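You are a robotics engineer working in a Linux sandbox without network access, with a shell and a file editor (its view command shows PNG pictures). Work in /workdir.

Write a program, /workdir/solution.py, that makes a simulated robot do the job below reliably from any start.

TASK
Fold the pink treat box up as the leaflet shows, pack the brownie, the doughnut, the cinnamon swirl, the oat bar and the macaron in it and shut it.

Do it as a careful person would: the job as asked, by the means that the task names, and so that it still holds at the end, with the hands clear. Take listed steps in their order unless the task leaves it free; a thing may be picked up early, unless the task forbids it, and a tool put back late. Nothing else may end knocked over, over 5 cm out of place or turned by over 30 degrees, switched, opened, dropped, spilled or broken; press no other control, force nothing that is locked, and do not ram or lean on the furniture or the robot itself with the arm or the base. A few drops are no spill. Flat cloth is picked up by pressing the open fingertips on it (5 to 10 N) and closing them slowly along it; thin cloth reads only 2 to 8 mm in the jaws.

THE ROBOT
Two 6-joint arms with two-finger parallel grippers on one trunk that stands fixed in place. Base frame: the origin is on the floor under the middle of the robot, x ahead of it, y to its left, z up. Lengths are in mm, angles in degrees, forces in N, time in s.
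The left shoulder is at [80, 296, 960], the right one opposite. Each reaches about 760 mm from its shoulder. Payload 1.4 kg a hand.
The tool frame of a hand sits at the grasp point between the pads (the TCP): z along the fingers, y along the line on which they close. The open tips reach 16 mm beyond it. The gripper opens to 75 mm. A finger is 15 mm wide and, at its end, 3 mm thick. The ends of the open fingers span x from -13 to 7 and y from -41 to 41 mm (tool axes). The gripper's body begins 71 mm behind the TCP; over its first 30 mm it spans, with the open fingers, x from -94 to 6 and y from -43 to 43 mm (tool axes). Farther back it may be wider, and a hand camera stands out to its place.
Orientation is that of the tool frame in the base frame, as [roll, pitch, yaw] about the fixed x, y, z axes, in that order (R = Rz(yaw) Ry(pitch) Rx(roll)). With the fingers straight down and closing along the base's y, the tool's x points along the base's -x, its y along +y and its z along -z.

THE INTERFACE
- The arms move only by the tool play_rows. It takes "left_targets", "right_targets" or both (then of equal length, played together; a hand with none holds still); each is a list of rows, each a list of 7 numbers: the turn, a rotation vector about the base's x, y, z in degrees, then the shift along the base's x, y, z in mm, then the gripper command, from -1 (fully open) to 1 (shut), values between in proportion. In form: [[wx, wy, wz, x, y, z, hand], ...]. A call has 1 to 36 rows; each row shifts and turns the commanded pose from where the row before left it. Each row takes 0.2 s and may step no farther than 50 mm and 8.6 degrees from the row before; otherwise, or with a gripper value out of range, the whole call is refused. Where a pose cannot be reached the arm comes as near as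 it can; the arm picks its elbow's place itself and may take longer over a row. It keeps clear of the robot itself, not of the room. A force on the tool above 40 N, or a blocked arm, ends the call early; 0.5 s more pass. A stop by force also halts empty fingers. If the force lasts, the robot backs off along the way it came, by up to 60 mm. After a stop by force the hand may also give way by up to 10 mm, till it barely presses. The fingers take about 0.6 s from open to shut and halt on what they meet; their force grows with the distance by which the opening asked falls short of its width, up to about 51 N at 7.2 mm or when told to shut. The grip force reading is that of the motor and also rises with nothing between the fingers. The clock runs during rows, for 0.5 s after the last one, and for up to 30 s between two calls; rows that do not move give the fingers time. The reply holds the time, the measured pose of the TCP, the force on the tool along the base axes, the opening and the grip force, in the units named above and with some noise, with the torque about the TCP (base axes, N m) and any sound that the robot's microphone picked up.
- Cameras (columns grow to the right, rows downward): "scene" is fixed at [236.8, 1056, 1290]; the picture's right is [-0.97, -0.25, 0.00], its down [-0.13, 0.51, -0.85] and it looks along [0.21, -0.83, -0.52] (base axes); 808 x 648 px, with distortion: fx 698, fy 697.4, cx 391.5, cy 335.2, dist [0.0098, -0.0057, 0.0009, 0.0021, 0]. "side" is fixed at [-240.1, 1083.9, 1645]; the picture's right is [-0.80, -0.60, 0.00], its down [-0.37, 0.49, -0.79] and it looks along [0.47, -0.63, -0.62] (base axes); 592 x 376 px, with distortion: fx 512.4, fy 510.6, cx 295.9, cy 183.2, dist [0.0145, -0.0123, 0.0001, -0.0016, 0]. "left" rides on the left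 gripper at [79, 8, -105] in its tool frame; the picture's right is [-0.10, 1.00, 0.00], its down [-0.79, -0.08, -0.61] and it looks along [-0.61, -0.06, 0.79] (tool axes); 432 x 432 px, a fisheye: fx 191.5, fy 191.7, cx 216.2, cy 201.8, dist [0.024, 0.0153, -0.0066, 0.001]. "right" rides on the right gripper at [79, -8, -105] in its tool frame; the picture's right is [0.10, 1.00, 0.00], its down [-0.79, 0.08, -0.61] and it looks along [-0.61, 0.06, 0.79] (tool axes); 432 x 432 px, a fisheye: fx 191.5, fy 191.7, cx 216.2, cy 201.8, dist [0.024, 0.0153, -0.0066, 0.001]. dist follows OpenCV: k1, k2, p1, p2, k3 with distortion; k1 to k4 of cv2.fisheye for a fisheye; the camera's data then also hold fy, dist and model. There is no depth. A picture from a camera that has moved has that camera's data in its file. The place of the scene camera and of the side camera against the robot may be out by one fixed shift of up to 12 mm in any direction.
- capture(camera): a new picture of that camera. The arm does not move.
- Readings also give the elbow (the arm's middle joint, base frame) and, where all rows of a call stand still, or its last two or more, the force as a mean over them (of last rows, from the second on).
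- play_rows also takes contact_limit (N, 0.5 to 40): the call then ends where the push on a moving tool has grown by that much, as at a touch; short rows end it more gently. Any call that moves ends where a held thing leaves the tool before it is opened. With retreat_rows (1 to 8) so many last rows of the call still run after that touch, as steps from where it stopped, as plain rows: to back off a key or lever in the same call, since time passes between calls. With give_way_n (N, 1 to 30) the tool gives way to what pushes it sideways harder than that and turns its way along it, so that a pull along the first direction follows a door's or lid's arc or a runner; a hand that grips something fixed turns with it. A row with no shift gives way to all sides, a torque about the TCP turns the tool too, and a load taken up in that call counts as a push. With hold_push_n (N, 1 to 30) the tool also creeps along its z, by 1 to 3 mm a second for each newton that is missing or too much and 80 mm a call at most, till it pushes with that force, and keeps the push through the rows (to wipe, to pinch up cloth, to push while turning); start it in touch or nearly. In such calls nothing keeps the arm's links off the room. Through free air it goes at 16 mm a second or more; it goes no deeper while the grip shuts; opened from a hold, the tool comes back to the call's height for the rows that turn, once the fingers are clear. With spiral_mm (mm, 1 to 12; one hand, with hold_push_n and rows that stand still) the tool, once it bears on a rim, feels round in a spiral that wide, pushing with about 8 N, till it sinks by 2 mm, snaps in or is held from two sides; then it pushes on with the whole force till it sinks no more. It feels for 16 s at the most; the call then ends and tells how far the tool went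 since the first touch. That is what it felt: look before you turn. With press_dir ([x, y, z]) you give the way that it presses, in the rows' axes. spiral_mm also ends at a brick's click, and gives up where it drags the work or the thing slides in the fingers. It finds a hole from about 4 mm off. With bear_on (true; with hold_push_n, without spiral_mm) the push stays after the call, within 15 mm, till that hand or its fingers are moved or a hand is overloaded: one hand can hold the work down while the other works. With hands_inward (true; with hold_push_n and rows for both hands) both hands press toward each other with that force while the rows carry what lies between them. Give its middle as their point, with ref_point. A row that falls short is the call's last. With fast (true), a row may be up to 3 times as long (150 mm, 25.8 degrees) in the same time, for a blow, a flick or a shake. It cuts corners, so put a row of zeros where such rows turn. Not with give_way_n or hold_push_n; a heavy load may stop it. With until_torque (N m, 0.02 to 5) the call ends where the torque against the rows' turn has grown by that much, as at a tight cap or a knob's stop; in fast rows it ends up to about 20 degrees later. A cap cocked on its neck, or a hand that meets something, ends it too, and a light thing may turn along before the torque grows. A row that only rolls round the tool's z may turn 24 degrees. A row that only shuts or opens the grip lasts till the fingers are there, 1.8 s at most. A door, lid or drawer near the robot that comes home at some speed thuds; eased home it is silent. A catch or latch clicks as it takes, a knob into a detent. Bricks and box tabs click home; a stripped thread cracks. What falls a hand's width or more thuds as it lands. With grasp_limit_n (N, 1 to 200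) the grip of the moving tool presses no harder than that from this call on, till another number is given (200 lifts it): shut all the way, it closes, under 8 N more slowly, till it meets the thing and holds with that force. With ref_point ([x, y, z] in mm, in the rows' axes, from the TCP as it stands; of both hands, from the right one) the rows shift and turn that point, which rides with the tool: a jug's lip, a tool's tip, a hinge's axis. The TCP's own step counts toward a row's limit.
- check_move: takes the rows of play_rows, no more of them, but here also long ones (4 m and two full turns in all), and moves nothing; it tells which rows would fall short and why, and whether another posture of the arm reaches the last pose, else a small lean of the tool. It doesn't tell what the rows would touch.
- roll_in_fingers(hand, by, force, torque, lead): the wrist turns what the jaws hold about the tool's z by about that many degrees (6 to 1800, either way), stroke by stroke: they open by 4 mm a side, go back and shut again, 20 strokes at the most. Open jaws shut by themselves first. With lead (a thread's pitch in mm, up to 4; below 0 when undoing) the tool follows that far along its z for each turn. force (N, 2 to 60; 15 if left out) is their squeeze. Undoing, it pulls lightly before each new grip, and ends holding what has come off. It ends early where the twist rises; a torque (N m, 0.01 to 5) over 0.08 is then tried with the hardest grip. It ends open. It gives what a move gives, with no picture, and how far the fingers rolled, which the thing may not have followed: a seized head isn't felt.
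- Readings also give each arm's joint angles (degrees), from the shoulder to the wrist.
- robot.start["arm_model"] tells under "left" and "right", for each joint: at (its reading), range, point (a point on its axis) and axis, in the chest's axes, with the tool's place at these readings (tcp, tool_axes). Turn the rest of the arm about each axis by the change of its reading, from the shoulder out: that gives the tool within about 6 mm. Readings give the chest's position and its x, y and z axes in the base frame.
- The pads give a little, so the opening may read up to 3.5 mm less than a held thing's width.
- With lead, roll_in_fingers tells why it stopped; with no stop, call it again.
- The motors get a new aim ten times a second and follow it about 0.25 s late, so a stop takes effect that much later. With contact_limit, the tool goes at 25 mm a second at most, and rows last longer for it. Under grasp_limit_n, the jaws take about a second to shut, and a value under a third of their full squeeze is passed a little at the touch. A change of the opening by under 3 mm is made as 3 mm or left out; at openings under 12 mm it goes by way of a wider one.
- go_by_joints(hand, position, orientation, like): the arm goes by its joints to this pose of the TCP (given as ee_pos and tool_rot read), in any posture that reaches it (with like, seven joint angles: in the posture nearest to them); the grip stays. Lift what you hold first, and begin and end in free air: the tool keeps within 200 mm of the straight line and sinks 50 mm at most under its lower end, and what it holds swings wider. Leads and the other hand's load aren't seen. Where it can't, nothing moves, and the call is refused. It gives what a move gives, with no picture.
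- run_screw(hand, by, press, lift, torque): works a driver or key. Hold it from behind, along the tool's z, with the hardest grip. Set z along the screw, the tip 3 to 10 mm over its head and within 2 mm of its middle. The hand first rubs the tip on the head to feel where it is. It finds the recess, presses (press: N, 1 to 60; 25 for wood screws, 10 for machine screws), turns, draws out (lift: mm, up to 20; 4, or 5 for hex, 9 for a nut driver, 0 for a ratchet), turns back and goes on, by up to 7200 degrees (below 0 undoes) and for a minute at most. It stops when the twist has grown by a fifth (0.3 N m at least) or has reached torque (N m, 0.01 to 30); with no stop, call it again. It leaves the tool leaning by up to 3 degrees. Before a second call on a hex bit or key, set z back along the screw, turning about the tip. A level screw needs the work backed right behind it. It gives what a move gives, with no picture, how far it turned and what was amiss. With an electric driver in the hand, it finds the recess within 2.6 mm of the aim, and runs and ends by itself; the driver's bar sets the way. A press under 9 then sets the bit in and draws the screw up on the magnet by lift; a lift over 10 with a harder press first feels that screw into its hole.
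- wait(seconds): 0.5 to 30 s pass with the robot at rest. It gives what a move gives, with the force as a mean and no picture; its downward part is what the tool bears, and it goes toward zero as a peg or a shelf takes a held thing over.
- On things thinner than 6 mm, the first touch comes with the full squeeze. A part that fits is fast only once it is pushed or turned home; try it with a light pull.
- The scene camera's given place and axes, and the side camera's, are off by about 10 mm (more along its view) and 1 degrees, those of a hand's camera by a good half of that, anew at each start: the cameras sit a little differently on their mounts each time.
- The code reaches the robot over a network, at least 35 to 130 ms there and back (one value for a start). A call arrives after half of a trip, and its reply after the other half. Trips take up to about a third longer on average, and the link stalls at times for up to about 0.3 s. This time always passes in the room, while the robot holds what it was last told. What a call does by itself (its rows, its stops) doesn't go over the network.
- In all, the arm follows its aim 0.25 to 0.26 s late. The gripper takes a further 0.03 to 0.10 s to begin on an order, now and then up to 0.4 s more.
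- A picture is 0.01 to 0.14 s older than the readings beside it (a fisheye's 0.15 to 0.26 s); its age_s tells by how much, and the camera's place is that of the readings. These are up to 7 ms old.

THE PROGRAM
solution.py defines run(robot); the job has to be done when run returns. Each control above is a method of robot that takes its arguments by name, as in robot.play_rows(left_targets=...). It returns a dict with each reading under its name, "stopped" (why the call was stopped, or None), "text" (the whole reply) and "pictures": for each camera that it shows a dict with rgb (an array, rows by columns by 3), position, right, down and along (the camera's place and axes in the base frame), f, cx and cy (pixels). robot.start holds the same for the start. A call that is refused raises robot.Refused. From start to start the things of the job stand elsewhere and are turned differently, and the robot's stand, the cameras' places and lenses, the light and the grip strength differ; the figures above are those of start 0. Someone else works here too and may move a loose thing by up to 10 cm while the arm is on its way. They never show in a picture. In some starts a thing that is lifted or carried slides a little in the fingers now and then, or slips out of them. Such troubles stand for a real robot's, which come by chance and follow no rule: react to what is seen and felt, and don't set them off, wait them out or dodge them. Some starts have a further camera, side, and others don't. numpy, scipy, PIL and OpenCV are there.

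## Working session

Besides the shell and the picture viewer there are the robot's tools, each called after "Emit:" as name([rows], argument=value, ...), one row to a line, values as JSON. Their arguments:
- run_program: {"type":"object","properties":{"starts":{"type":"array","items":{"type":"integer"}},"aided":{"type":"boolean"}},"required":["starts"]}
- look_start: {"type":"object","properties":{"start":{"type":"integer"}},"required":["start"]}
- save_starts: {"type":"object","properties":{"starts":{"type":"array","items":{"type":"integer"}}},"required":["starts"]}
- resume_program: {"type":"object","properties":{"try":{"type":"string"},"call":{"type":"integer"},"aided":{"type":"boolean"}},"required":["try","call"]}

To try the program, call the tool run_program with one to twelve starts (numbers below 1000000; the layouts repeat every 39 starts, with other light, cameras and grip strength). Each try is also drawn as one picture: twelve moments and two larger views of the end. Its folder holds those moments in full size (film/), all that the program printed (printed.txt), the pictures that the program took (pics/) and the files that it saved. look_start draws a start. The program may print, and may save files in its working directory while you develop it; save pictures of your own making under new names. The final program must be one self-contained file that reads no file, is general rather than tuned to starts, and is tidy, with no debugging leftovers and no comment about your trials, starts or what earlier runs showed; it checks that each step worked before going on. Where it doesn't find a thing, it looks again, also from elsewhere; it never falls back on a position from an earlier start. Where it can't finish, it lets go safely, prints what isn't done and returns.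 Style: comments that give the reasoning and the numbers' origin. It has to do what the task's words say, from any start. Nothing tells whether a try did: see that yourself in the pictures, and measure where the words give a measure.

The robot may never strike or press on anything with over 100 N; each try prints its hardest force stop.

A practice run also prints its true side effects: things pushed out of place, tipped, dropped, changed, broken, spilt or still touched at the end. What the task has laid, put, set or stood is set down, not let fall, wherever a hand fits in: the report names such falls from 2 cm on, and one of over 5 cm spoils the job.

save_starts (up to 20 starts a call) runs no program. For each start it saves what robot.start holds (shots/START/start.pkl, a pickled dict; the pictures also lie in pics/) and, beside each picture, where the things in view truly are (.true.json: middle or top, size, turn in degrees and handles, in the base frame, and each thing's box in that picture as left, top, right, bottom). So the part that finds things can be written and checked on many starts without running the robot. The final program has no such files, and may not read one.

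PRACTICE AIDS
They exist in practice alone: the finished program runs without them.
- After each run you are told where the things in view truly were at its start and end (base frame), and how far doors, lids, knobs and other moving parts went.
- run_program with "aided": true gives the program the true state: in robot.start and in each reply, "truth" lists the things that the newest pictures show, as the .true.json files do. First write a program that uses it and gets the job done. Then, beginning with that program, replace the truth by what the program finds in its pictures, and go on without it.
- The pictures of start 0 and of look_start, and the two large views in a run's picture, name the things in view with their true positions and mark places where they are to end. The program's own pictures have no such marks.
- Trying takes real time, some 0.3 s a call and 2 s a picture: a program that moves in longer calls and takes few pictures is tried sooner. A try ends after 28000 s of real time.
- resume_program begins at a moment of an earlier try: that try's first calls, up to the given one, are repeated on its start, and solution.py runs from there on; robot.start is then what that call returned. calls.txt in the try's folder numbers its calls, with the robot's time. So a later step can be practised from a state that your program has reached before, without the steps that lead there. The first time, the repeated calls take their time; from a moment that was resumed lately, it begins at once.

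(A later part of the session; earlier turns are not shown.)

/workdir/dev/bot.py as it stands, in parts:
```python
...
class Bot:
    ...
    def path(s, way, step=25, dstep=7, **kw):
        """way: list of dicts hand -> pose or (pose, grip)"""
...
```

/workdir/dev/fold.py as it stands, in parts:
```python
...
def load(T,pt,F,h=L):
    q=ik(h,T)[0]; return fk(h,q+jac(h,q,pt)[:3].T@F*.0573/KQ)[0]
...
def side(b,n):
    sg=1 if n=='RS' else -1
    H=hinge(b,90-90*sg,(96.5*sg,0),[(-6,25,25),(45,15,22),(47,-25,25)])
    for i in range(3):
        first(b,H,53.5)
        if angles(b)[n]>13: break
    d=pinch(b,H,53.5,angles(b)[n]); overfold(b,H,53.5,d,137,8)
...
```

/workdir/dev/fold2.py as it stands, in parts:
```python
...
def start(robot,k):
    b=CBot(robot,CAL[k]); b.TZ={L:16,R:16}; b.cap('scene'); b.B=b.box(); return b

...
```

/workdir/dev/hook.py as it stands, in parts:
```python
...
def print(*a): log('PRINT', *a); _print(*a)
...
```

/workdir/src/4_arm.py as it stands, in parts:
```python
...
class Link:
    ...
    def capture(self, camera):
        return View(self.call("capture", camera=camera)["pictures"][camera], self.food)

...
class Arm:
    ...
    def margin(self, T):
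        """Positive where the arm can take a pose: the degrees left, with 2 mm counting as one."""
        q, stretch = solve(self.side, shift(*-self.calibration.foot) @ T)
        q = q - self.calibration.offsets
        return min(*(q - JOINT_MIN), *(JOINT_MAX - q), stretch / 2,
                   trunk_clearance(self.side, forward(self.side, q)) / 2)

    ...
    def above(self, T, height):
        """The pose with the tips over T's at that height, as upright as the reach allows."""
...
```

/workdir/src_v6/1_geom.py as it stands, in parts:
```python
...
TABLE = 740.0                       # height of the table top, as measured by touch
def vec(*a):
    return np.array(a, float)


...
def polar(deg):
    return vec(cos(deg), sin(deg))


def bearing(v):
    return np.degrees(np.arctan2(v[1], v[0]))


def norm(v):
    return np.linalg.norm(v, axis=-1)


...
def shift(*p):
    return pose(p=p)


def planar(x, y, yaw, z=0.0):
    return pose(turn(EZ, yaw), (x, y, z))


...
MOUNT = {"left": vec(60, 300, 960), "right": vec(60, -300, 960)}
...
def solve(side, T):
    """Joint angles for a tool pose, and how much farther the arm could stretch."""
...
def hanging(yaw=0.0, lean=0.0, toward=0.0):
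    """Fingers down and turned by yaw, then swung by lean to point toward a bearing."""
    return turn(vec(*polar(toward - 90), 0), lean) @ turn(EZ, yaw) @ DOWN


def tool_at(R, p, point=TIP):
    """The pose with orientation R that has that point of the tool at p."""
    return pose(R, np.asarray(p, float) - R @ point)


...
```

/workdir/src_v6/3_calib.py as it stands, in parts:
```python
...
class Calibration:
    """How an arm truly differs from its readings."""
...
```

```bash
cd /workdir && cat tools/pics.py; ls runs/116_start211/pics | tail -40 | tr '\n' ' '; ls runs/116_start211/film; cat dev/hook.py
```

```text
# tools/pics.py RUN t0 t1 [cams] -> out/a.png : pictures taken between robot times
import sys,re,glob,cv2,numpy as np,json
ims=[]
for spec in sys.argv[1:]:
    run,ts=spec.split(':'); d=glob.glob(f'/workdir/runs/{run}')[0]
    caps=[l for l in open(d+'/calls.txt') if 'capture' in l]
    fs=sorted(glob.glob(d+'/pics/*.png'),key=lambda f:int(f.split('/')[-1].split('_')[0])); k=min(len(fs),len(caps)); fs=fs[-k:]; caps=caps[-k:]
    T=[float(re.findall(r'([\d.]+) s',l)[0]) for l in caps]
    for t in ts.split(','):
        i=int(np.argmin(np.abs(np.array(T)-float(t)))); im=cv2.resize(cv2.imread(fs[i]),(432,432)); cv2.putText(im,f'{T[i]:.0f} '+fs[i].split('/')[-1],(3,425),0,.5,(0,255,255)); ims.append(im); print(fs[i])
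c=min(3,len(ims)); ims+=[ims[0]*0]*(-len(ims)%c)
cv2.imwrite('/workdir/out/a.png',np.vstack([np.hstack(ims[i:i+c]) for i in range(0,len(ims),c)]))
725_right.json 725_right.png 729_right.json 729_right.png 734_right.json 734_right.png 740_right.json 740_right.png 743_right.json 743_right.png 760_left.json 760_left.png 761_scene.json 761_scene.png 762_side.json 762_side.png 765_right.json 765_right.png 768_right.json 768_right.png 778_left.json 778_left.png 779_scene.json 779_scene.png 780_side.json 780_side.png 783_right.json 783_right.png 786_right.json 786_right.png 804_left.json 804_left.png 805_scene.json 805_scene.png 806_side.json 806_side.png 809_right.json 809_right.png 812_right.json 812_right.png 00_0s.png
01_45s.png
02_77s.png
03_131s.png
04_210s.png
05_326s.png
06_451s.png
07_631s.png
08_777s.png
09_959s.png
10_1126s.png
11_1247s.png


# ======================================================================= DEV ONLY (logging)
import sys, pickle, glob, os, traceback, time
np.set_printoptions(precision=0, suppress=True, linewidth=250)
SH = {n: ''.join(w[0] for w in n.split()).upper() for n in PANELS}; SH.update({'lid': 'LID', 'flap': 'FL'})
TN = {n: 'pink treat box ' + {'flap': 'lid flap', 'left wing': 'left lid wing', 'right wing': 'right lid wing'}.get(n, n) for n in PANELS}
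class D: truth = {}; calls = 0; job = None; last = {}; views = []; t = 0
_print = print
class Failed(Exception): pass
def log(*a):
    with open('log.txt', 'a') as f: _print(f'{D.t:.0f}', *a, file=f)
def print(*a): log('PRINT', *a); _print(*a)
def f0(v, n=0): return ','.join(f'{x:.{n}f}' for x in v)
def tplace():
    b = D.truth.get('pink treat box'); return vec(*b['centre'][:2], b['yaw']) if b else None
def tstate():
    if not D.truth: return ''
    b = D.truth['pink treat box']; s = f"| {f0(tplace())}" + (f" z{b['centre'][2]:.0f}" if b['centre'][2] > 742.5 else '')
    for n in PANELS:
        a = D.truth.get(TN[n], {}).get('now')
        if a is not None and abs(a - D.last.get(n, 0)) >= 2: s += f' {SH[n]}={a:.0f}'; D.last[n] = a
    return s
def caller():
    f = sys._getframe(2)
    while f.f_code.co_name in ('move', 'travel', 'approach', 'check_grip', '_follow', '_look', '<lambda>'): f = f.f_back
    return f'{f.f_code.co_name}+{f.f_lineno - f.f_code.co_firstlineno}'
_call = Link.call
def call(self, control, **kw):
    D.calls += 1; r = _call(self, control, **kw); D.t = r.get('time', D.t)
    D.truth.update({t['name']: t for t in r.get('truth') or []})
    for k, v in r.items():
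        if not (k.startswith(('left_', 'right_', 'chest', 'stop')) or 'joints allow' in k or k in ('text', 'time', 'truth', 'pictures', 'arm_model', 'taken')): log('  !', k, ':', str(v)[:200])
    return r
Link.call = call
_fol = Arm.follow
def _follow(self, way, *a, **kw):
    try: _fol(self, way, *a, **kw)
    finally:
        B = D.job.box.pose if D.job.box else np.eye(4); tr = sys._getframe(1).f_code.co_name == 'travel'
        m = min(self.margin(T) for T, _ in way)
        log(('  t ' if tr else '  m ') + self.side[0], caller(), f'p{f0(apply(inv(B) @ self.now, TIP))} e{f0(B[:3, :3].T @ apply(self.now - way[-1][0], TIP))} F{f0(B[:3, :3].T @ self.reading("ft_force"))} g{self.gap:.1f}/{self.reading("gripper_force"):.0f}' + (f' m{m:.0f}' if m < 1 else ''), tstate())
Arm.follow = _follow
_tr = View.track
def track(self, box, angles, ranges, *a):
    r = _tr(self, box, angles, ranges, *a); D.fit = (r[2], self.agreement(r[0], r[1]), r[0][2, 3] - TABLE)
    D.views.append(dict(t=D.t, png=cv2.imencode('.png', self.data['rgb'])[1], data={k: v for k, v in self.data.items() if k != 'rgb'}, pose=self.pose, box=box, angles=dict(angles), ranges=ranges, result=(r[0], dict(r[1]), r[2]), truth=dict(D.truth)))
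    return r
View.track = track
_lk = Box.look
def _look(self, arm):
    d = -1; ranges = self.ranges
    try: d = _lk(self, arm); return d
    finally:
        log('  look', arm.side[0], caller(), f'#{len(D.views) - 1} d{d:.0f} n{D.fit[0]} a{D.fit[1]:.2f} z{D.fit[2]:.1f}', 'err ' + f0(self.place - tplace(), 1) if D.truth else f0(self.place),
            *[f"{SH[n]}={self.angles[n]:.0f}" + (f"({D.truth[TN[n]]['now']:.0f})" if TN[n] in D.truth else '') for n in ranges or {}])
Box.look = _look
def terr(t):
    g = D.truth.get(t.name)
    if t.pose is None: return t.name[0] + '-'
    return t.name[0] + (f0(t.pose[:3, 3] - g['centre'] + (0, 0, t.height / 2)) + (f"/{(yaw_of(t.pose) - g['yaw'] + t.symmetry / 2) % t.symmetry - t.symmetry / 2:.0f}" if len(t.half) > 1 else '') if g else f0(t.pose[:3, 3]))
_fit = Sight.fit; D.q = {}
def fit_(self, t, *a): r = _fit(self, t, *a); D.q[t.name] = r[1]; return r
Sight.fit = fit_
_up = Packer.update
def update_(self, sight, treats, *a):
    r = _up(self, sight, treats, *a); log('  treats', f'c{D.calls}', *[f'{terr(t)}({"+" if t in r else "?"}{D.q[t.name]:.2f})' for t in treats]); return r
Packer.update = update_
DROPS = []
_put = Packer.put
def put_(self, treat, arm, grip, goal):
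    if treat.name in DROPS and self.in_box(apply(self.box.pose, goal[:3, 3])):
        DROPS.remove(treat.name); arm.travel(shift(6, -8, 70) @ self.box.pose @ self.release(treat, arm, grip, goal)[1], 0, 92, pace=25, squeeze=GENTLE)
        arm.move(arm.target, OPEN, rows=4); raise Stopped('TEST drop')
    return _put(self, treat, arm, grip, goal)
Packer.put = put_
def inbox():
    if not D.truth: return ''
    B = inv(planar(*tplace(), TABLE))
    return ' '.join(f"{n[0]}({f0(apply(B, D.truth[n]['centre']))}/{D.truth[n]['yaw'] - tplace()[2]:.0f})" for n in TREATS if n in D.truth and abs(apply(B, D.truth[n]['centre'])[1]) < 85)
def run(robot):
    job = D.job = Job(robot); first = 0; D.t = robot.start['time']
    D.truth.update({t['name']: t for t in robot.start.get('truth') or []})
    key = lambda r: np.r_[r['left_ee_pos'], r['right_ee_pos'], r['time'] / 20]
    if D.t > 1:
        S = min((pickle.load(open(f, 'rb')) for f in glob.glob(f'/workdir/runs/{RESUME}*/state*.pkl')), key=lambda S: norm(S['key'] - key(robot.start)))
        first, D.calls, D.truth = S['i'], S['calls'], {**S['truth'], **D.truth} if D.truth else {}; job.box = Box(job.link, None); job.room = Room.__new__(Room); job.room.__dict__ = S['room']; job.box.__dict__.update(S['box'])
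        for a in (job.left, job.right): x, job.link.commands[a.side], a.opening = S[a.side]; job.link.adrift = set(); a.calibration = Calibration(a.side, x)
        job.__dict__.update(S.get('extra', {}))
        if S.get('packer'):
            def mkt(d): t = Treat(d['name']); t.pose = d['pose']; return t
            P = job.packer = Packer(job.box, job.room, job.left, job.right); P.board = S['packer'][0]; P.waiting, P.packed = ([mkt(d) for d in l] for l in S['packer'][1:]); P.packed = {t: inv(job.box.pose) @ t.pose for t in P.packed}; job.link.food = True
    try:
        for i, step in list(enumerate(job.steps()))[first:LAST]:
            if i:
                job.link.wait(0.5); job.packer and job.packer.others(None)
                pickle.dump(dict(i=i, calls=D.calls, truth=D.truth, key=key(job.link.readings), room=job.room.__dict__, box={k: v for k, v in job.box.__dict__.items() if k != 'link'},
                    extra={k: v for k, v in job.__dict__.items() if k not in ('link', 'left', 'right', 'box', 'room', 'packer')},
                    packer=job.packer and (job.packer.board, [t.__dict__ for t in job.packer.waiting], [t.__dict__ for t in job.packer.packed]),
                    **{a.side: (np.r_[a.calibration.offsets, a.calibration.foot, a.calibration.camera_error], job.link.commands[a.side], a.opening) for a in (job.left, job.right)}), open(f'state{i}.pkl', 'wb'))
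            log(f'== {i} {step[0]} (call {D.calls})')
            if not job.attempt(*step): raise Failed(step[0])
            log('DONE', step[0], *[f"{SH[n]}={D.truth[TN[n]]['now']:.0f}" for n in PANELS if TN[n] in D.truth and abs(D.truth[TN[n]]['now']) > 2], f0(job.box.place), inbox())
        log('FINISHED')
    except Exception as e:
        print('FAIL', traceback.format_exc() if not isinstance(e, Failed) else e)
    pickle.dump(D.views, open('views.pkl', 'wb'))
```

```bash
cd /workdir && cat src/1_geom.py src/3_calib.py
```

```text
"""Fold the pink treat box, pack the five treats in it and shut it.

The blank is modelled as rigid panels on hinges and is followed with the hand cameras, which
also calibrate the arms against it.  Creased card springs back about half way, so each flap is
folded well past its final angle.  Every step is checked by sight, feel or sound and is tried
again where it has not worked.  Units are mm, degrees, N and s throughout.
"""
import functools
import itertools
import operator
import re
from contextlib import suppress

import cv2
import numpy as np
from scipy.optimize import least_squares
from scipy.spatial.transform import Rotation


class Stopped(Exception):
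    """A move ended early or a check failed; the step may begin again."""


MISHAPS = (Stopped, ValueError, IndexError, cv2.error)  # the latter from fits to useless pictures


# ------------------------------------------------------------------------------- geometry

EX, EY, EZ = np.eye(3)
TABLE = 740.0                       # height of the table top, as measured by touch


def vec(*a):
    return np.array(a, float)


def sin(deg):
    return np.sin(np.radians(deg))


def cos(deg):
    return np.cos(np.radians(deg))


def polar(deg):
    return vec(cos(deg), sin(deg))


def bearing(v):
    return np.degrees(np.arctan2(v[1], v[0]))


def norm(v):
    return np.linalg.norm(v, axis=-1)


def turn(axis, deg=1.0):
    """Rotation matrix about a unit axis, or of a rotation vector in degrees."""
    return cv2.Rodrigues(np.radians(deg) * np.asarray(axis, float))[0]


def rotvec(R):
    return np.degrees(Rotation.from_matrix(R[:3, :3]).as_rotvec())


def pose(R=np.eye(3), p=(0, 0, 0)):
    T = np.eye(4)
    T[:3, :3], T[:3, 3] = R, p
    return T


def shift(*p):
    return pose(p=p)


def planar(x, y, yaw, z=0.0):
    return pose(turn(EZ, yaw), (x, y, z))


def twist(x):
    """The pose given by a rotation vector and a shift."""
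    return pose(turn(x[:3]), x[3:6])


def inv(T):
    return pose(T[:3, :3].T, -T[:3, :3].T @ T[:3, 3])


def apply(T, p):
    return np.asarray(p, float) @ T[:3, :3].T + T[:3, 3]


def yaw_of(T):
    return bearing(T[:3, 0])


def place_of(T):
    return vec(*T[:2, 3], yaw_of(T))


def apart(a, b):
    """Distance between two poses, seen from above."""
    return norm((a - b)[:2, 3])


def climb(score, x, steps, levels):
    """Maximise a score that has no derivative: pattern search with halving steps."""
    x, best = np.array(x, float), score(x)
    for level in range(levels):
        for _ in range(12):
            before = best
            for step in np.diag(steps) / 2 ** level:
                for trial in (x + step, x - step):
                    value = score(trial)
                    if value > best:
                        x, best = trial, value
                        break
            if best == before:
                break
    return x, best


# ------------------------------------------------------------------------------- the arms

# Link lengths, mounts and joint ranges are those of robot.start["arm_model"], reduced to a
# closed form: a slewing joint, three joints in an upright plane, a side swing and a roll.
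MOUNT = {"left": vec(60, 300, 960), "right": vec(60, -300, 960)}
UPPER_ARM, FOREARM, WRIST, ELBOW_CRANK = 264.0, 252.2, 74.0, 13.76
WRIST_TO_TCP = vec(44, 0, 166.3)
JOINT_MIN, JOINT_MAX = vec(-148, -88, 2, -88, -88, -118), vec(148, 118, 175, 88, 88, 118)
# N mm per degree, from how far the joints give under known forces.
STIFFNESS = np.radians(vec(400, 380, 420, 15, 14.3, 11)) * 1000
TIP = vec(0, 0, 16)                 # midway between the fingertips, in the tool frame
DOWN = np.diag([-1.0, 1.0, -1.0])   # fingers straight down, closing along y


def forward(side, q):
    """Tool pose at the joint angles q."""
    out, across = vec(*polar(q[0]), 0), vec(*polar(q[0] + 90), 0)

    def link(elevation):
        return cos(elevation) * out + sin(elevation) * EZ

    last = 90 - q[1] - q[2] - q[3]
    wrist = (MOUNT[side] + 20 * out + UPPER_ARM * link(90 - q[1])
             + FOREARM * link(90 + ELBOW_CRANK - q[1] - q[2]) + WRIST * link(last))
    z = cos(q[4]) * link(last) + sin(q[4]) * across
    y = cos(q[4]) * across - sin(q[4]) * link(last)
    R = np.column_stack([link(last - 90), y, z]) @ turn(EZ, q[5])
    return pose(R, wrist + R @ WRIST_TO_TCP)


def solve(side, T):
    """Joint angles for a tool pose, and how much farther the arm could stretch."""
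    x, z = T[:3, 0], T[:3, 2]
    wrist = apply(T, -WRIST_TO_TCP) - MOUNT[side]
    slew = bearing(wrist)
    out, across = vec(*polar(slew), 0), vec(*polar(slew + 90), 0)
    swing = np.degrees(np.arcsin(np.clip(z @ across, -1, 1)))
    last = bearing((-z[2], z @ out)) - 90
    span = vec(wrist @ out - 20, wrist[2]) - WRIST * polar(last)
    bend = (span @ span - UPPER_ARM ** 2 - FOREARM ** 2) / (2 * UPPER_ARM * FOREARM)
    bend = np.degrees(np.arccos(np.clip(bend, -1, 1)))
    lift = 90 - bearing(span) - bearing(vec(UPPER_ARM, 0) + FOREARM * polar(bend))
    elbow = bend + ELBOW_CRANK
    unrolled = sin(last) * out - cos(last) * EZ
    q = vec(slew, lift, elbow, 90 - last - lift - elbow, swing,
            bearing((unrolled @ x, -unrolled @ T[:3, 1])))
    return q, UPPER_ARM + FOREARM - norm(span)


def joints(side, T):
    return solve(side, T)[0]


def trunk_clearance(side, T):
    """How far the hand is from where check_move stops it: the trunk's beam and the arm's foot."""
    camera = apply(T, (79, 0, -105))
    knuckles = apply(T, [(x, y, -60) for x in (0, -85) for y in (-55, 55)])
    return min(norm(np.maximum(camera[::2] - (158, 832), 0)) - 36,
               norm((camera - MOUNT[side])[:2]) - 95,
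               (knuckles[:, 0] - 178 + 0.6 * np.maximum(0, knuckles[:, 2] - 875)).min())


def loaded(side, T, force, point=TIP):
    """The pose to command so that the soft arm, held at T, pushes with that force at a point."""
    q = joints(side, T)
    here = apply(forward(side, q), point)
    levers = np.array([apply(forward(side, q + 0.01 * e), point) - here for e in np.eye(6)])
    return forward(side, q + levers @ force / np.radians(0.01) / STIFFNESS)


def hanging(yaw=0.0, lean=0.0, toward=0.0):
    """Fingers down and turned by yaw, then swung by lean to point toward a bearing."""
    return turn(vec(*polar(toward - 90), 0), lean) @ turn(EZ, yaw) @ DOWN


def tool_at(R, p, point=TIP):
    """The pose with orientation R that has that point of the tool at p."""
    return pose(R, np.asarray(p, float) - R @ point)


def finger_thickness(height):
    """Thickness of a finger at a height over its tip, as the cameras show it."""
    return np.interp(height, [0, 26, 45, 70], [3, 7, 13, 22])


# ---------------------------------------------------------------------------- calibration

class Calibration:
    """How an arm truly differs from its readings."""

    # Expected errors: six joint offsets, shift of the arm's foot, turn and shift of its camera.
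    SIGMA = vec(1.5, 1, 1, 3, 3, 3, 8, 8, 8, 0.5, 0.5, 0.5, 5, 5, 5)

    def __init__(self, side, x=np.zeros(15)):
        self.side, self.offsets, self.foot, self.camera_error = side, x[:6], x[6:9], x[9:15]

    def true(self, read):
        return shift(*self.foot) @ forward(self.side, joints(self.side, read) + self.offsets)

    def read(self, true):
        """The inverse of true, kept just inside what the joints can do."""
        q = joints(self.side, shift(*-self.foot) @ true) - self.offsets
        lowest = np.r_[JOINT_MIN[:2], ELBOW_CRANK + 3, JOINT_MIN[3:]]
        return forward(self.side, np.clip(q, lowest + 0.7, JOINT_MAX - 0.7))

    def camera(self, read_tool, read_camera):
        """The true pose of the hand camera."""
        return (self.true(read_tool) @ shift(*self.camera_error[3:]) @ inv(read_tool)
                @ read_camera @ pose(turn(self.camera_error[:3])))


OPEN_TIPS = np.array([(4.5, -39.5, 16), (4.5, 39.5, 16)])    # their corners that the camera sees


def find_fingertips(views, tool):
    """Pixels of the two open fingertips: the ends of what is dark in the mean of many views."""
    light = np.mean([view.rgb.max(axis=2) for view in views], axis=0)
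    rows, columns = np.indices(light.shape)
    tips = []
    for u, v in views[0].project(apply(tool, OPEN_TIPS)):
        window = (abs(columns - u) < 22) & (abs(rows - v - 8) < 30)
        dark, bright = np.percentile(light[window], [5, 60])
        _, labels, stats, _ = cv2.connectedComponentsWithStats(
            np.uint8(window & (light < (dark + bright) / 2)))
        finger = labels == 1 + stats[1:, cv2.CC_STAT_AREA].argmax()
        top = rows[finger].min()
        tips.append((columns[finger & (rows < top + 3)].mean(), top - 0.5))
    return np.array(tips)


def calibrate(side, shots, box, angles, box_sigma):
    """Calibration and the blank's pose from (view, read tool pose) pairs of the blank.

    Each outline gives the camera's pose against the blank; the fingertips tie the camera to the
    tool.  The second round starts from the first one's result, so it may search more narrowly."""
    views, tools = zip(*shots)
    cameras, tips = [view.pose for view in views], find_fingertips(views, tools[0])
    sigma, bent = np.r_[Calibration.SIGMA, box_sigma], {n: 4 for n in angles if angles[n]}

    def place(x):
        calibration = Calibration(side, x)
        for view, tool, camera in zip(views, tools, cameras):
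            view.pose = calibration.camera(tool, camera)
        return calibration, box @ planar(*x[15:])

    def misses(x):
        calibration, blank = place(x)
        errors = [inv(views[i].pose) @ blank @ seen for i, seen in sightings]
        pixels = views[0].project(apply(calibration.true(tools[0]), OPEN_TIPS))
        return np.r_[np.ravel([(rotvec(e) / 0.3, e[:3, 3]) for e in errors]),
                     (pixels - tips).ravel() / 0.7, x / sigma]

    x = np.zeros(len(sigma))
    for slack, reaches in ((4, (20, 14, 9, 5, 3)), (2, (8, 5, 3, 3))):
        blank, sightings = place(x)[1], []
        for i, view in enumerate(views):
            near = fit_area([view], blank, angles, {})[0]
            seen, _, count = view.fit_outline(near, angles, slack * vec(1, 1, 1, 5, 5, 5), bent,
                                              reaches)
            if count > 80:
                sightings.append((i, inv(seen) @ view.pose))
        if len(sightings) < 5:
            raise Stopped(f"the {side} camera does not show the blank well enough")
        x = least_squares(misses, x, loss="cauchy", f_scale=2 * slack - 2).x
    if np.median(np.abs(misses(x)[:6 * len(sightings)])) > 1.5:
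        raise Stopped(f"the {side} camera's views of the blank disagree")
    return place(x)
```

```bash
cd /workdir && python3 tools/pics.py 116_start211:1097,1116,1130,1135,1160.1,1170
```

```text
/workdir/runs/116_start211/pics/729_right.png
/workdir/runs/116_start211/pics/734_right.png
/workdir/runs/116_start211/pics/740_right.png
/workdir/runs/116_start211/pics/743_right.png
/workdir/runs/116_start211/pics/761_scene.png
/workdir/runs/116_start211/pics/768_right.png
```

View /workdir/out/a.png

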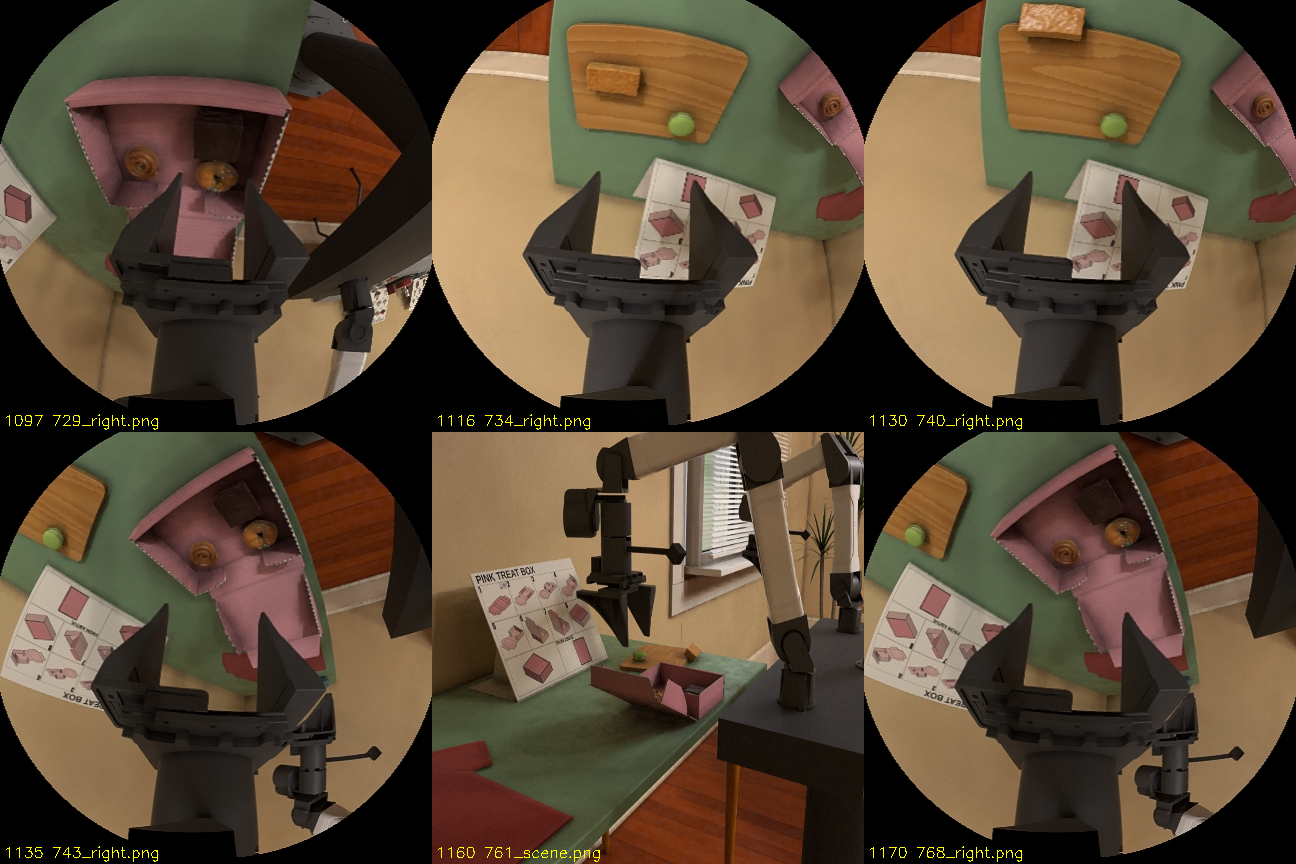

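```bash
cd /workdir && cp solution.py solution_v6_final.py && cat > solution.py <<'EOF'
def run(robot):
    print(robot.start["text"][:1800])
    for c in ("scene", "side", "right"):
        robot.capture(camera=c)
EOF
```

```text
(no output)
```

Emit:
resume_program(try="116_start211", call=685, aided=true)

```text
start 211: the program ran to its end; ended at 1141 s after 3 calls; force stops 0; side effects: none; picture: runs/117_start211/film.png
truly, at the start (base frame, mm): pink treat box middle [436.0, 225.0, 741.0], turned 3.0 degrees; brownie middle [577.0, -244.0, 766.0], turned 16.0 degrees; pink treat box inside top [436.0, 226.0, 743.0], turned 3.0 degrees; doughnut middle [559.0, -161.0, 763.0], turned 12.0 degrees; cinnamon swirl middle [541.0, -78.0, 763.0], turned 52.0 degrees; oat bar middle [673.0, -199.0, 763.0], turned 99.0 degrees; macaron middle [647.0, -82.0, 764.0], turned 12.0 degrees; pink treat box left front ear middle [319.0, 113.0, 741.0], turned to -0.0 degrees (shut 90.0, open 0.0); pink treat box left side middle [313.0, 218.0, 741.0], turned to -0.0 degrees (shut 90.0, open 0.0); pink treat box front wall middle [442.0, 119.0, 741.0], turned to -0.0 degrees (shut 90.0, open 0.0); pink treat box wall top middle [443.0, 89.0, 741.0], turned to -0.0 degrees (shut 90.0, open 0.0); pink treat box inner wall middle [445.0, 60.0, 741.0], turned to -0.0 degrees (shut 90.0, open 0.0); pink treat box left back ear middle [308.0, 323.0, 741.0], turned to 0.0 degrees (shut 90.0, open 0.0); pink treat box back wall middle [431.0, 330.0, 741.0], turned to -0.0 degrees (shut 90.0, open 0.0); pink treat box right front ear middle [565.0, 126.0, 741.0], turned to -0.0 degrees (shut 90.0, open 0.0); pink treat box right side middle [559.0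, 231.0, 741.0], turned to 0.0 degrees (shut 90.0, open 0.0)
truly, at the end (base frame, mm): pink treat box middle [410.0, 107.0, 741.0], turned -1.0 degrees; brownie middle [366.0, 87.0, 757.0], turned 90.0 degrees; pink treat box inside top [410.0, 108.0, 743.0], turned -1.0 degrees; doughnut middle [361.0, 150.0, 754.0], turned -48.0 degrees; cinnamon swirl middle [460.0, 136.0, 754.0], turned 111.0 degrees; oat bar middle [524.0, -224.0, 760.0], turned 102.0 degrees; macaron middle [647.0, -82.0, 764.0], turned 12.0 degrees; serving board middle [613.0, -151.0, 746.0], turned 12.0 degrees; pink treat box right front ear middle [476.0, 30.0, 768.0], turned to 89.6 degrees (shut 90.0, open 0.0); pink treat box lid flap middle [412.0, 372.0, 853.0], turned to 45.5 degrees (shut 90.0, open 0.0); pink treat box front wall middle [409.0, 27.0, 768.0], turned to 89.5 degrees (shut 90.0, open 0.0); pink treat box wall top middle [409.0, 31.0, 795.0], turned to 89.0 degrees (shut 90.0, open 0.0); pink treat box inner wall middle [409.0, 34.0, 769.0], turned to 90.2 degrees (shut 90.0, open 0.0); pink treat box left lid wing middle [321.0, 294.0, 819.0], turned to 95.3 degrees (shut 90.0, open 0.0); pink treat box right side middle [506.0, 106.0, 768.0], turned to 89.9 degrees (shut 90.0, open 0.0); pink treat box left front ear middle [342.0, 31.0, 768.0], turned to 89.6 degrees (shut 90.0, open 0.0)
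truly, parts that move: pink treat box left front ear turns from 90 (shut) to 0 (open) degrees: -0 at the start, -0.1 to 152 on the way, 89.6 at the end; pink treat box left side turns from 90 (shut) to 0 (open) degrees: -0 at the start, -0 to 134.2 on the way, 89.6 at the end; pink treat box front wall turns from 90 (shut) to 0 (open) degrees: -0 at the start, -0.1 to 90.9 on the way, 89.5 at the end; pink treat box wall top turns from 90 (shut) to 0 (open) degrees: -0 at the start, -0.1 to 94.3 on the way, 89 at the end; pink treat box inner wall turns from 90 (shut) to 0 (open) degrees: -0 at the start, -0 to 126 on the way, 90.2 at the end; pink treat box left back ear turns from 90 (shut) to 0 (open) degrees: 0 at the start, -0.4 to 150.9 on the way, 86.3 at the end; pink treat box back wall turns from 90 (shut) to 0 (open) degrees: -0 at the start, -0.3 to 68.1 on the way, 27.2 at the end; pink treat box right front ear turns from 90 (shut) to 0 (open) degrees: -0 at the start, -1.3 to 149.7 on the way, 89.6 at the end
time: 1140.8
left_ee_pos: [329.4, 442.9, 967.7]
left_tool_rot: [178.5, 1.7, -179.1]
left_ft_force: [1.5, 0.6, 0.7]
left_ft_torque: [-0.03, 0.01, 0.02]
left_finger_gap: 75.0
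left_gripper_force: 0.1
left_joint angles: [-24.3, 13.9, 0.0, 91.5, 72.4, 90.7, -23.4]
left_elbow: [135.9, 334.0, 1216.0]
right_ee_pos: [580.6, -71.2, 861.0]
right_tool_rot: [177.9, 23.6, -158.4]
right_ft_force: [-121.3, -51.4, -39.0]
right_ft_torque: [-0.01, -0.03, 0.02]
right_finger_gap: 75.0
right_gripper_force: 0.0
right_joint angles: [23.2, 67.1, 0.0, 28.3, 60.9, 88.5, 1.4]
right_elbow: [301.9, -196.0, 1063.2]
right joints allow a turn about the tool's z of: [120.0, -120.0]
chest position: [0.2, 0.0, 960.0]
chest axes: [[1.0, 0.0, 0.0], [0.0, 1.0, 0.0], [0.0, 0.0, 1.0]]
stops so far: 1
stopped in row 19 (right hand): the arm was blocked; the commanded pose is now the measured one
```

```bash
cd /workdir && ls runs/117_start211/pics; python3 - <<'EOF'
import cv2,glob,numpy as np
fs=sorted(glob.glob('runs/117_start211/pics/*.png'))[-3:]
ims=[cv2.imread(f) for f in fs]; ims=[cv2.resize(i,(int(i.shape[1]*480/i.shape[0]),480)) for i in ims]
cv2.imwrite('out/a.png',np.hstack(ims))
EOF
cat src/8a_treats.py
```

```text
746_scene.json
746_scene.png
747_side.json
747_side.png
748_right.json
748_right.png


# ----------------------------------------------------------------------- finding the treats

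BOARD, BOARD_HEIGHT = vec(95, 125), 12.0            # half sizes and thickness of the serving board
# Half sizes (one for what is round), height, the heights between which it shows its own colour,
# and its place in the box: the round ones at the back, which is filled first.
TREATS = {"macaron": ((21.5,), 24, (4, 20), (0, 41)),
          "cinnamon swirl": ((26,), 22, (6, 16), (54, 35)),
          "doughnut": ((26,), 23, (8, 16), (-54, 35)),
          "oat bar": ((37.5, 20), 22, (22,), (34, -25)),
          "brownie": ((25, 25), 28, (0, 28), (-45, -25))}
SHADED = {"oat bar": (0, 22), "brownie": (28,)}     # the heights that show in the box instead
# Logs of red/green, blue/green, brightness and grain, less those of the board: their means and
# spreads as measured in pictures.  A thing with several looks has several rows.
COLOURS = [
    ("brownie", (0.01, 0.30, -0.85, 0.37), (0.073, 0.18, 0.17, 0.64)),
    ("brownie", (-0.14, 0.53, -0.65, 0.10), (0.055, 0.08, 0.15, 0.6)),
    ("doughnut", (0.07, -0.02, 0.08, 0.72), (0.036, 0.08, 0.18, 0.37)),
    ("doughnut", (-0.05, 0.20, 0.18, 0.93), (0.057, 0.1, 0.18, 0.35)),
    ("cinnamon swirl", (0.08, 0.05, -0.22, 0.74), (0.056, 0.11, 0.16, 0.39)),
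    ("oat bar", (0.06, -0.14, 0.07, -0.03), (0.026, 0.08, 0.1, 0.45)),
    ("macaron", (-0.53, 0.02, 0.25, 0.10), (0.038, 0.057, 0.12, 0.64)),
    ("board", (0.00, -0.01, 0.00, -0.20), (0.012, 0.024, 0.067, 0.29)),
    ("board", (0.02, -0.06, -0.23, 0.46), (0.047, 0.094, 0.16, 0.41)),
    ("board", (-0.02, 0.05, 0.10, -0.24), (0.015, 0.028, 0.072, 0.35)),
    ("table", (-0.56, 0.40, 0.03, -0.74), (0.025, 0.038, 0.16, 0.63)),
    ("card", (0.00, 0.69, 0.29, -0.56), (0.045, 0.053, 0.17, 0.75)),
    ("card", (0.11, 0.58, -0.50, 0.70), (0.055, 0.12, 0.2, 0.75)),
    ("robot", (-0.32, 0.66, -0.55, -0.16), (0.032, 0.061, 0.22, 0.76)),
    ("unknown", (-0.1, 0.2, -0.1, 0.5), (0.3, 0.4, 0.6, 1))]

# What a treat passes for in a slanting view, with the light's sheen on it.
LOOKALIKE = {"cinnamon swirl": "doughnut", "doughnut": "cinnamon swirl", "oat bar": "doughnut"}


def footprint(half, z=0.0):
    """Outline of a disc (one half size) or a rectangle (two)."""
    if len(half) == 1:
        return np.array([(*half[0] * polar(angle), z) for angle in range(0, 360, 20)])
    return edge_points(symmetric(half * vec(1, -1), half), 15, 0)[0] + z * EZ


def distance(beyond):
    """Least signed distance of points from a block, given how far each lies beyond its faces."""
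    return (norm(beyond.clip(0)) + beyond.max(axis=-1).clip(None, 0)).min(axis=-1)


@functools.cache
def finger(gap, side):
    """Points on one finger in the tool frame; it widens toward the hand's body."""
    return np.array([(x, side * (gap / 2 + y), 16 - up)
                     for up in range(0, 89, 8) for y in (0, finger_thickness(up))
                     for x in np.linspace(7, -np.interp(up, (0, 25, 45, 60, 70),
                                                        (12, 26, 42, 62, 94)), 5)])


class Treat:
    """A treat, and where it was last seen."""

    def __init__(self, name):
        self.half, self.height, coloured, self.slot = TREATS[name]
        self.name, self.width, self.pose = name, 2 * self.half[-1], None
        self.opening = OPEN                         # of the jaws, as they come down to it
        # The blurred rim does not count for its colour.
        self.hull, self.shaded = (np.concatenate([footprint(0.93 * vec(*self.half), z) for z in zs])
                                  for zs in (coloured, SHADED.get(name, coloured)))
        self.symmetry = 15 if len(self.half) == 1 else 90 if np.ptp(self.half) == 0 else 180
        self.turns = np.array([planar(0, 0, yaw) for yaw in range(0, 360, self.symmetry)])

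    def distance(self, points):
        p = apply(inv(self.pose), points)
        across = np.abs(p[..., :2]) if len(self.half) == 2 else norm(p[..., None, :2])
        return distance(np.concatenate([across - self.half, p[..., 2:] - self.height], axis=-1))


class Sight:
    """A hand camera's view with, for each thing, the chance that a pixel shows it."""

    def __init__(self, arm, ignored=()):
        self.view = view = arm.view()
        self.lost = None
        light = np.log(view.rgb.sum(axis=2))
        colour = cv2.GaussianBlur(np.dstack([view.red, view.blue, light]), (0, 0), 1)
        self.slope = np.hypot(*map(norm, np.gradient(colour, axis=(0, 1))))
        grain = cv2.medianBlur(np.uint8(np.minimum(1000 * self.slope, 255)), 9)
        colour = np.dstack([colour, np.log(np.float32(grain) + 5)])
        # The oat bar differs from the board by less than the light on the board varies, so each
        # pixel is compared with the plain wood around it.
        self.wood = wood = (view.blue < -0.45) & (np.abs(view.red) < 0.13)
        colour -= np.median(colour[wood], axis=0) if wood.sum() > 8000 else (0, -0.7, 0.6, 3)
        for limits in ((0.12, 0.25, 0.5, 0.4), (0.04, 0.09, 0.2, 0.4)):
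            plain = np.float32((np.abs(colour) < limits).all(axis=2))
            colour -= (cv2.blur(colour * plain[..., None], (121, 121))
                       / (cv2.blur(plain, (121, 121)) + 0.03)[..., None])
        odds = {}
        for name, mean, spread in COLOURS:              # Student's t with 8 degrees of freedom
            squares = np.float32(((colour - mean) / spread) ** 2).sum(axis=2)
            odds[name] = odds.get(name, 0) + (1 + squares / 8) ** -6 / float(np.prod(spread))
        self.fingers = sum(self.mask(arm.now, finger(arm.gap, side)) for side in (1, -1))
        hidden = self.fingers + sum(self.mask(t.pose, np.r_[t.hull, t.shaded]) for t in ignored)
        self.clear = cv2.dilate(hidden, np.ones((5, 5))) == 0
        self.chance = {name: self.clear * odds[name] / sum(odds.values()) for name in odds}

    def inside(self, box, lost):
        """Take whatever is not card in the box for the treat that was lost on its way there.

        In that shade the treats look much alike, but all are greener than the card."""
        rim = np.int32(self.view.project(apply(box @ shift(0, 8, 0), footprint((92, 80), 54))))
        within = cv2.fillPoly(np.zeros(self.clear.shape, np.uint8), [rim], 1) * self.clear > 0
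        tint = cv2.GaussianBlur(self.view.red + self.view.blue, (0, 0), 1)[within]
        food = soft_step((-0.16 - tint) / 0.04)
        for name, chance in self.chance.items():
            chance[within] = {lost.name: food, "card": 1 - food}.get(name, 0)
        self.lost = lost
        return self

    def mask(self, T, points):
        hull = cv2.convexHull(np.int32(16 * self.view.project(apply(T, points))))
        return cv2.fillConvexPoly(np.zeros(self.slope.shape, np.uint8), hull, 1, shift=4)

    def covers(self, treat, T):
        """Whether a treat at T would lie within the lens's circle and not behind the hand."""
        pixels = self.view.project(apply(T, treat.hull)) - [self.view.data[k] for k in ("cx", "cy")]
        return (norm(pixels).max() < 205 and pixels[:, 1].max() < 30
                and self.fingers[self.mask(T, treat.hull) > 0].mean() < 0.05)

    def search(self, image, half, height, yaws, region):
        """(x, y, yaw) at which a footprint covers the most of an image within a region."""
        image = np.float32(image * self.mask(shift(0, 0, height), region * (1, 1, 0)))
        return match([self.view], [image], height, 4, [footprint(half)], yaws)[0]

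    def fit(self, treat, place, z):
        """A treat's pose near a place, by colour and outline.

        Also gives the shares of its outline that show it, and it or its lookalike."""
        hull = treat.shaded if np.isclose(z, TABLE + CARD) else treat.hull
        own = self.chance[treat.name]
        alike = own + self.chance.get(LOOKALIKE.get(treat.name), 0)
        inside = alike - 0.4 * (sum(self.chance.values()) - self.chance["robot"])
        outline = 10 * self.slope.clip(0, 0.08) - 0.5

        def score(place):
            mask = self.mask(planar(*place, z), hull)
            rim = cv2.morphologyEx(mask, cv2.MORPH_GRADIENT, np.ones((3, 3)))
            return inside[mask > 0].sum() + outline[rim > 0].sum()

        T = planar(*climb(score, place, (4, 4, 6 * (len(treat.half) - 1)), 4)[0], z)
        mask = self.mask(T, hull) > 0
        return T, *(image[mask].sum() / (mask.sum() + 100) for image in (own, alike))
```

View /workdir/out/a.png

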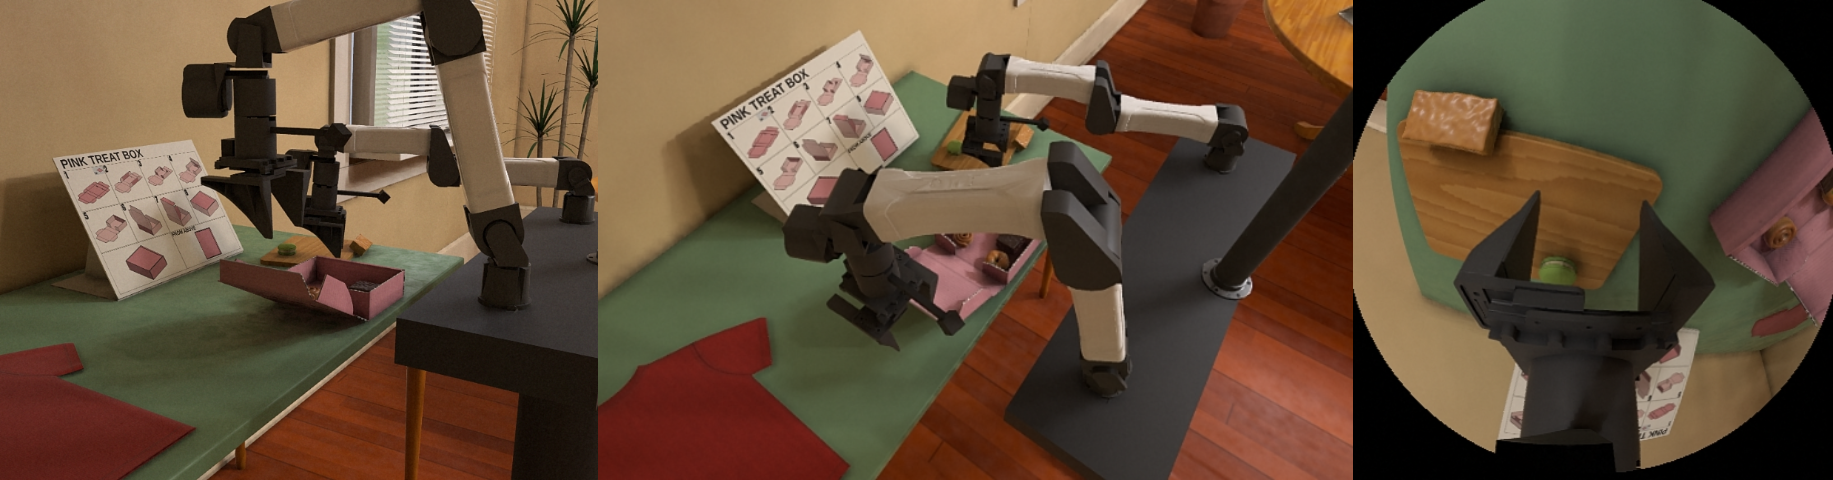

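```bash
cd /workdir && cp solution_v6_final.py solution.py && cat > /tmp/t.py <<'EOF'
import sys; sys.path.insert(0,'/workdir')
from solution import *
np.set_printoptions(precision=0,suppress=True)
class A(Arm):
    def __init__(s,side): s.side=side; s.calibration=Calibration(side)
r,l=A('right'),A('left')
for name,B in (('211',planar(613,-151,12,TABLE)),):
  for T in [B]+[B@shift(*130*polar(a),0) for a in range(45,360,90)]:
    print(T[:3,3], round(norm((T[:3,3]-MOUNT['right'])[:2])), [(arm.side[0],lean,round(arm.margin(tool_at(hanging(o:=bearing(T[:3,3]-MOUNT[arm.side]),lean,o),T[:3,3],vec(58,0,200))))) for arm in (r,l) for lean in (0,8,16,24,32)])
T=planar(613,-151,12,TABLE)@shift(*130*polar(45),0); o=bearing(T[:3,3]-MOUNT['right'])
for lean in (8,16,24,32):
    G=tool_at(hanging(o,lean,o),T[:3,3],vec(58,0,200)); print(lean,G[:3,3],solve('right',G), 'above',r.above(G,130)[:3,3],solve('right',r.above(G,130)))
EOF
python3 /tmp/t.py; python3 - <<'EOF'
import json
for f in ('743_right','768_right'):
    print(json.load(open(f'/workdir/runs/116_start211/pics/{f}.json'))['position'])
EOF
```

```text
[ 613. -151.  740.] 573 [('r', 0, -87), ('r', 8, -60), ('r', 16, -31), ('r', 24, -1), ('r', 32, 30), ('l', 0, -155), ('l', 8, -126), ('l', 16, -96), ('l', 24, -66), ('l', 32, -34)]
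[684. -42. 740.] 675 [('r', 0, -136), ('r', 8, -108), ('r', 16, -78), ('r', 24, -48), ('r', 32, -16), ('l', 0, -154), ('l', 8, -125), ('l', 16, -95), ('l', 24, -65), ('l', 32, -33)]
[504. -80. 740.] 495 [('r', 0, -51), ('r', 8, -24), ('r', 16, 4), ('r', 24, 34), ('r', 32, 54), ('l', 0, -93), ('l', 8, -65), ('l', 16, -36), ('l', 24, -6), ('l', 32, 25)]
[ 542. -260.  740.] 484 [('r', 0, -46), ('r', 8, -19), ('r', 16, 9), ('r', 24, 38), ('r', 32, 55), ('l', 0, -167), ('l', 8, -138), ('l', 16, -108), ('l', 24, -78), ('l', 32, -46)]
[ 722. -222.  740.] 667 [('r', 0, -132), ('r', 8, -104), ('r', 16, -74), ('r', 24, -44), ('r', 32, -12), ('l', 0, -217), ('l', 8, -188), ('l', 16, -158), ('l', 24, -127), ('l', 32, -96)]
8 [711. -31. 946.] (array([22., 72., 14., 87.,  0.,  0.]), np.float64(-215.73693000865512)) above [700. -35. 938.] (array([20., 62., 41., 18.,  2., 29.]), np.float64(14.263760116684637))
16 [684. -42. 948.] (array([22., 70., 14., 80.,  0.,  0.]), np.float64(-156.57884800404736)) above [676. -45. 942.] (array([20., 57., 46., 23.,  2., 29.]), np.float64(20.166362770251453))
24 [658. -53. 946.] (array([22., 69., 14., 74.,  0.,  0.]), np.float64(-95.3481060931473)) above [652. -55. 942.] (array([22., 54., 46., 30.,  0.,  0.]), np.float64(20.908525362307103))
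32 [631. -64. 940.] (array([22., 68., 14., 66.,  0.,  0.]), np.float64(-32.74575012530056)) above [629. -65. 938.] (array([22., 51., 50., 34.,  0., -0.]), np.float64(25.70015673056821))
[305.9, 3.0, 1007.1]
[305.9, 7.4, 1007.9]
```

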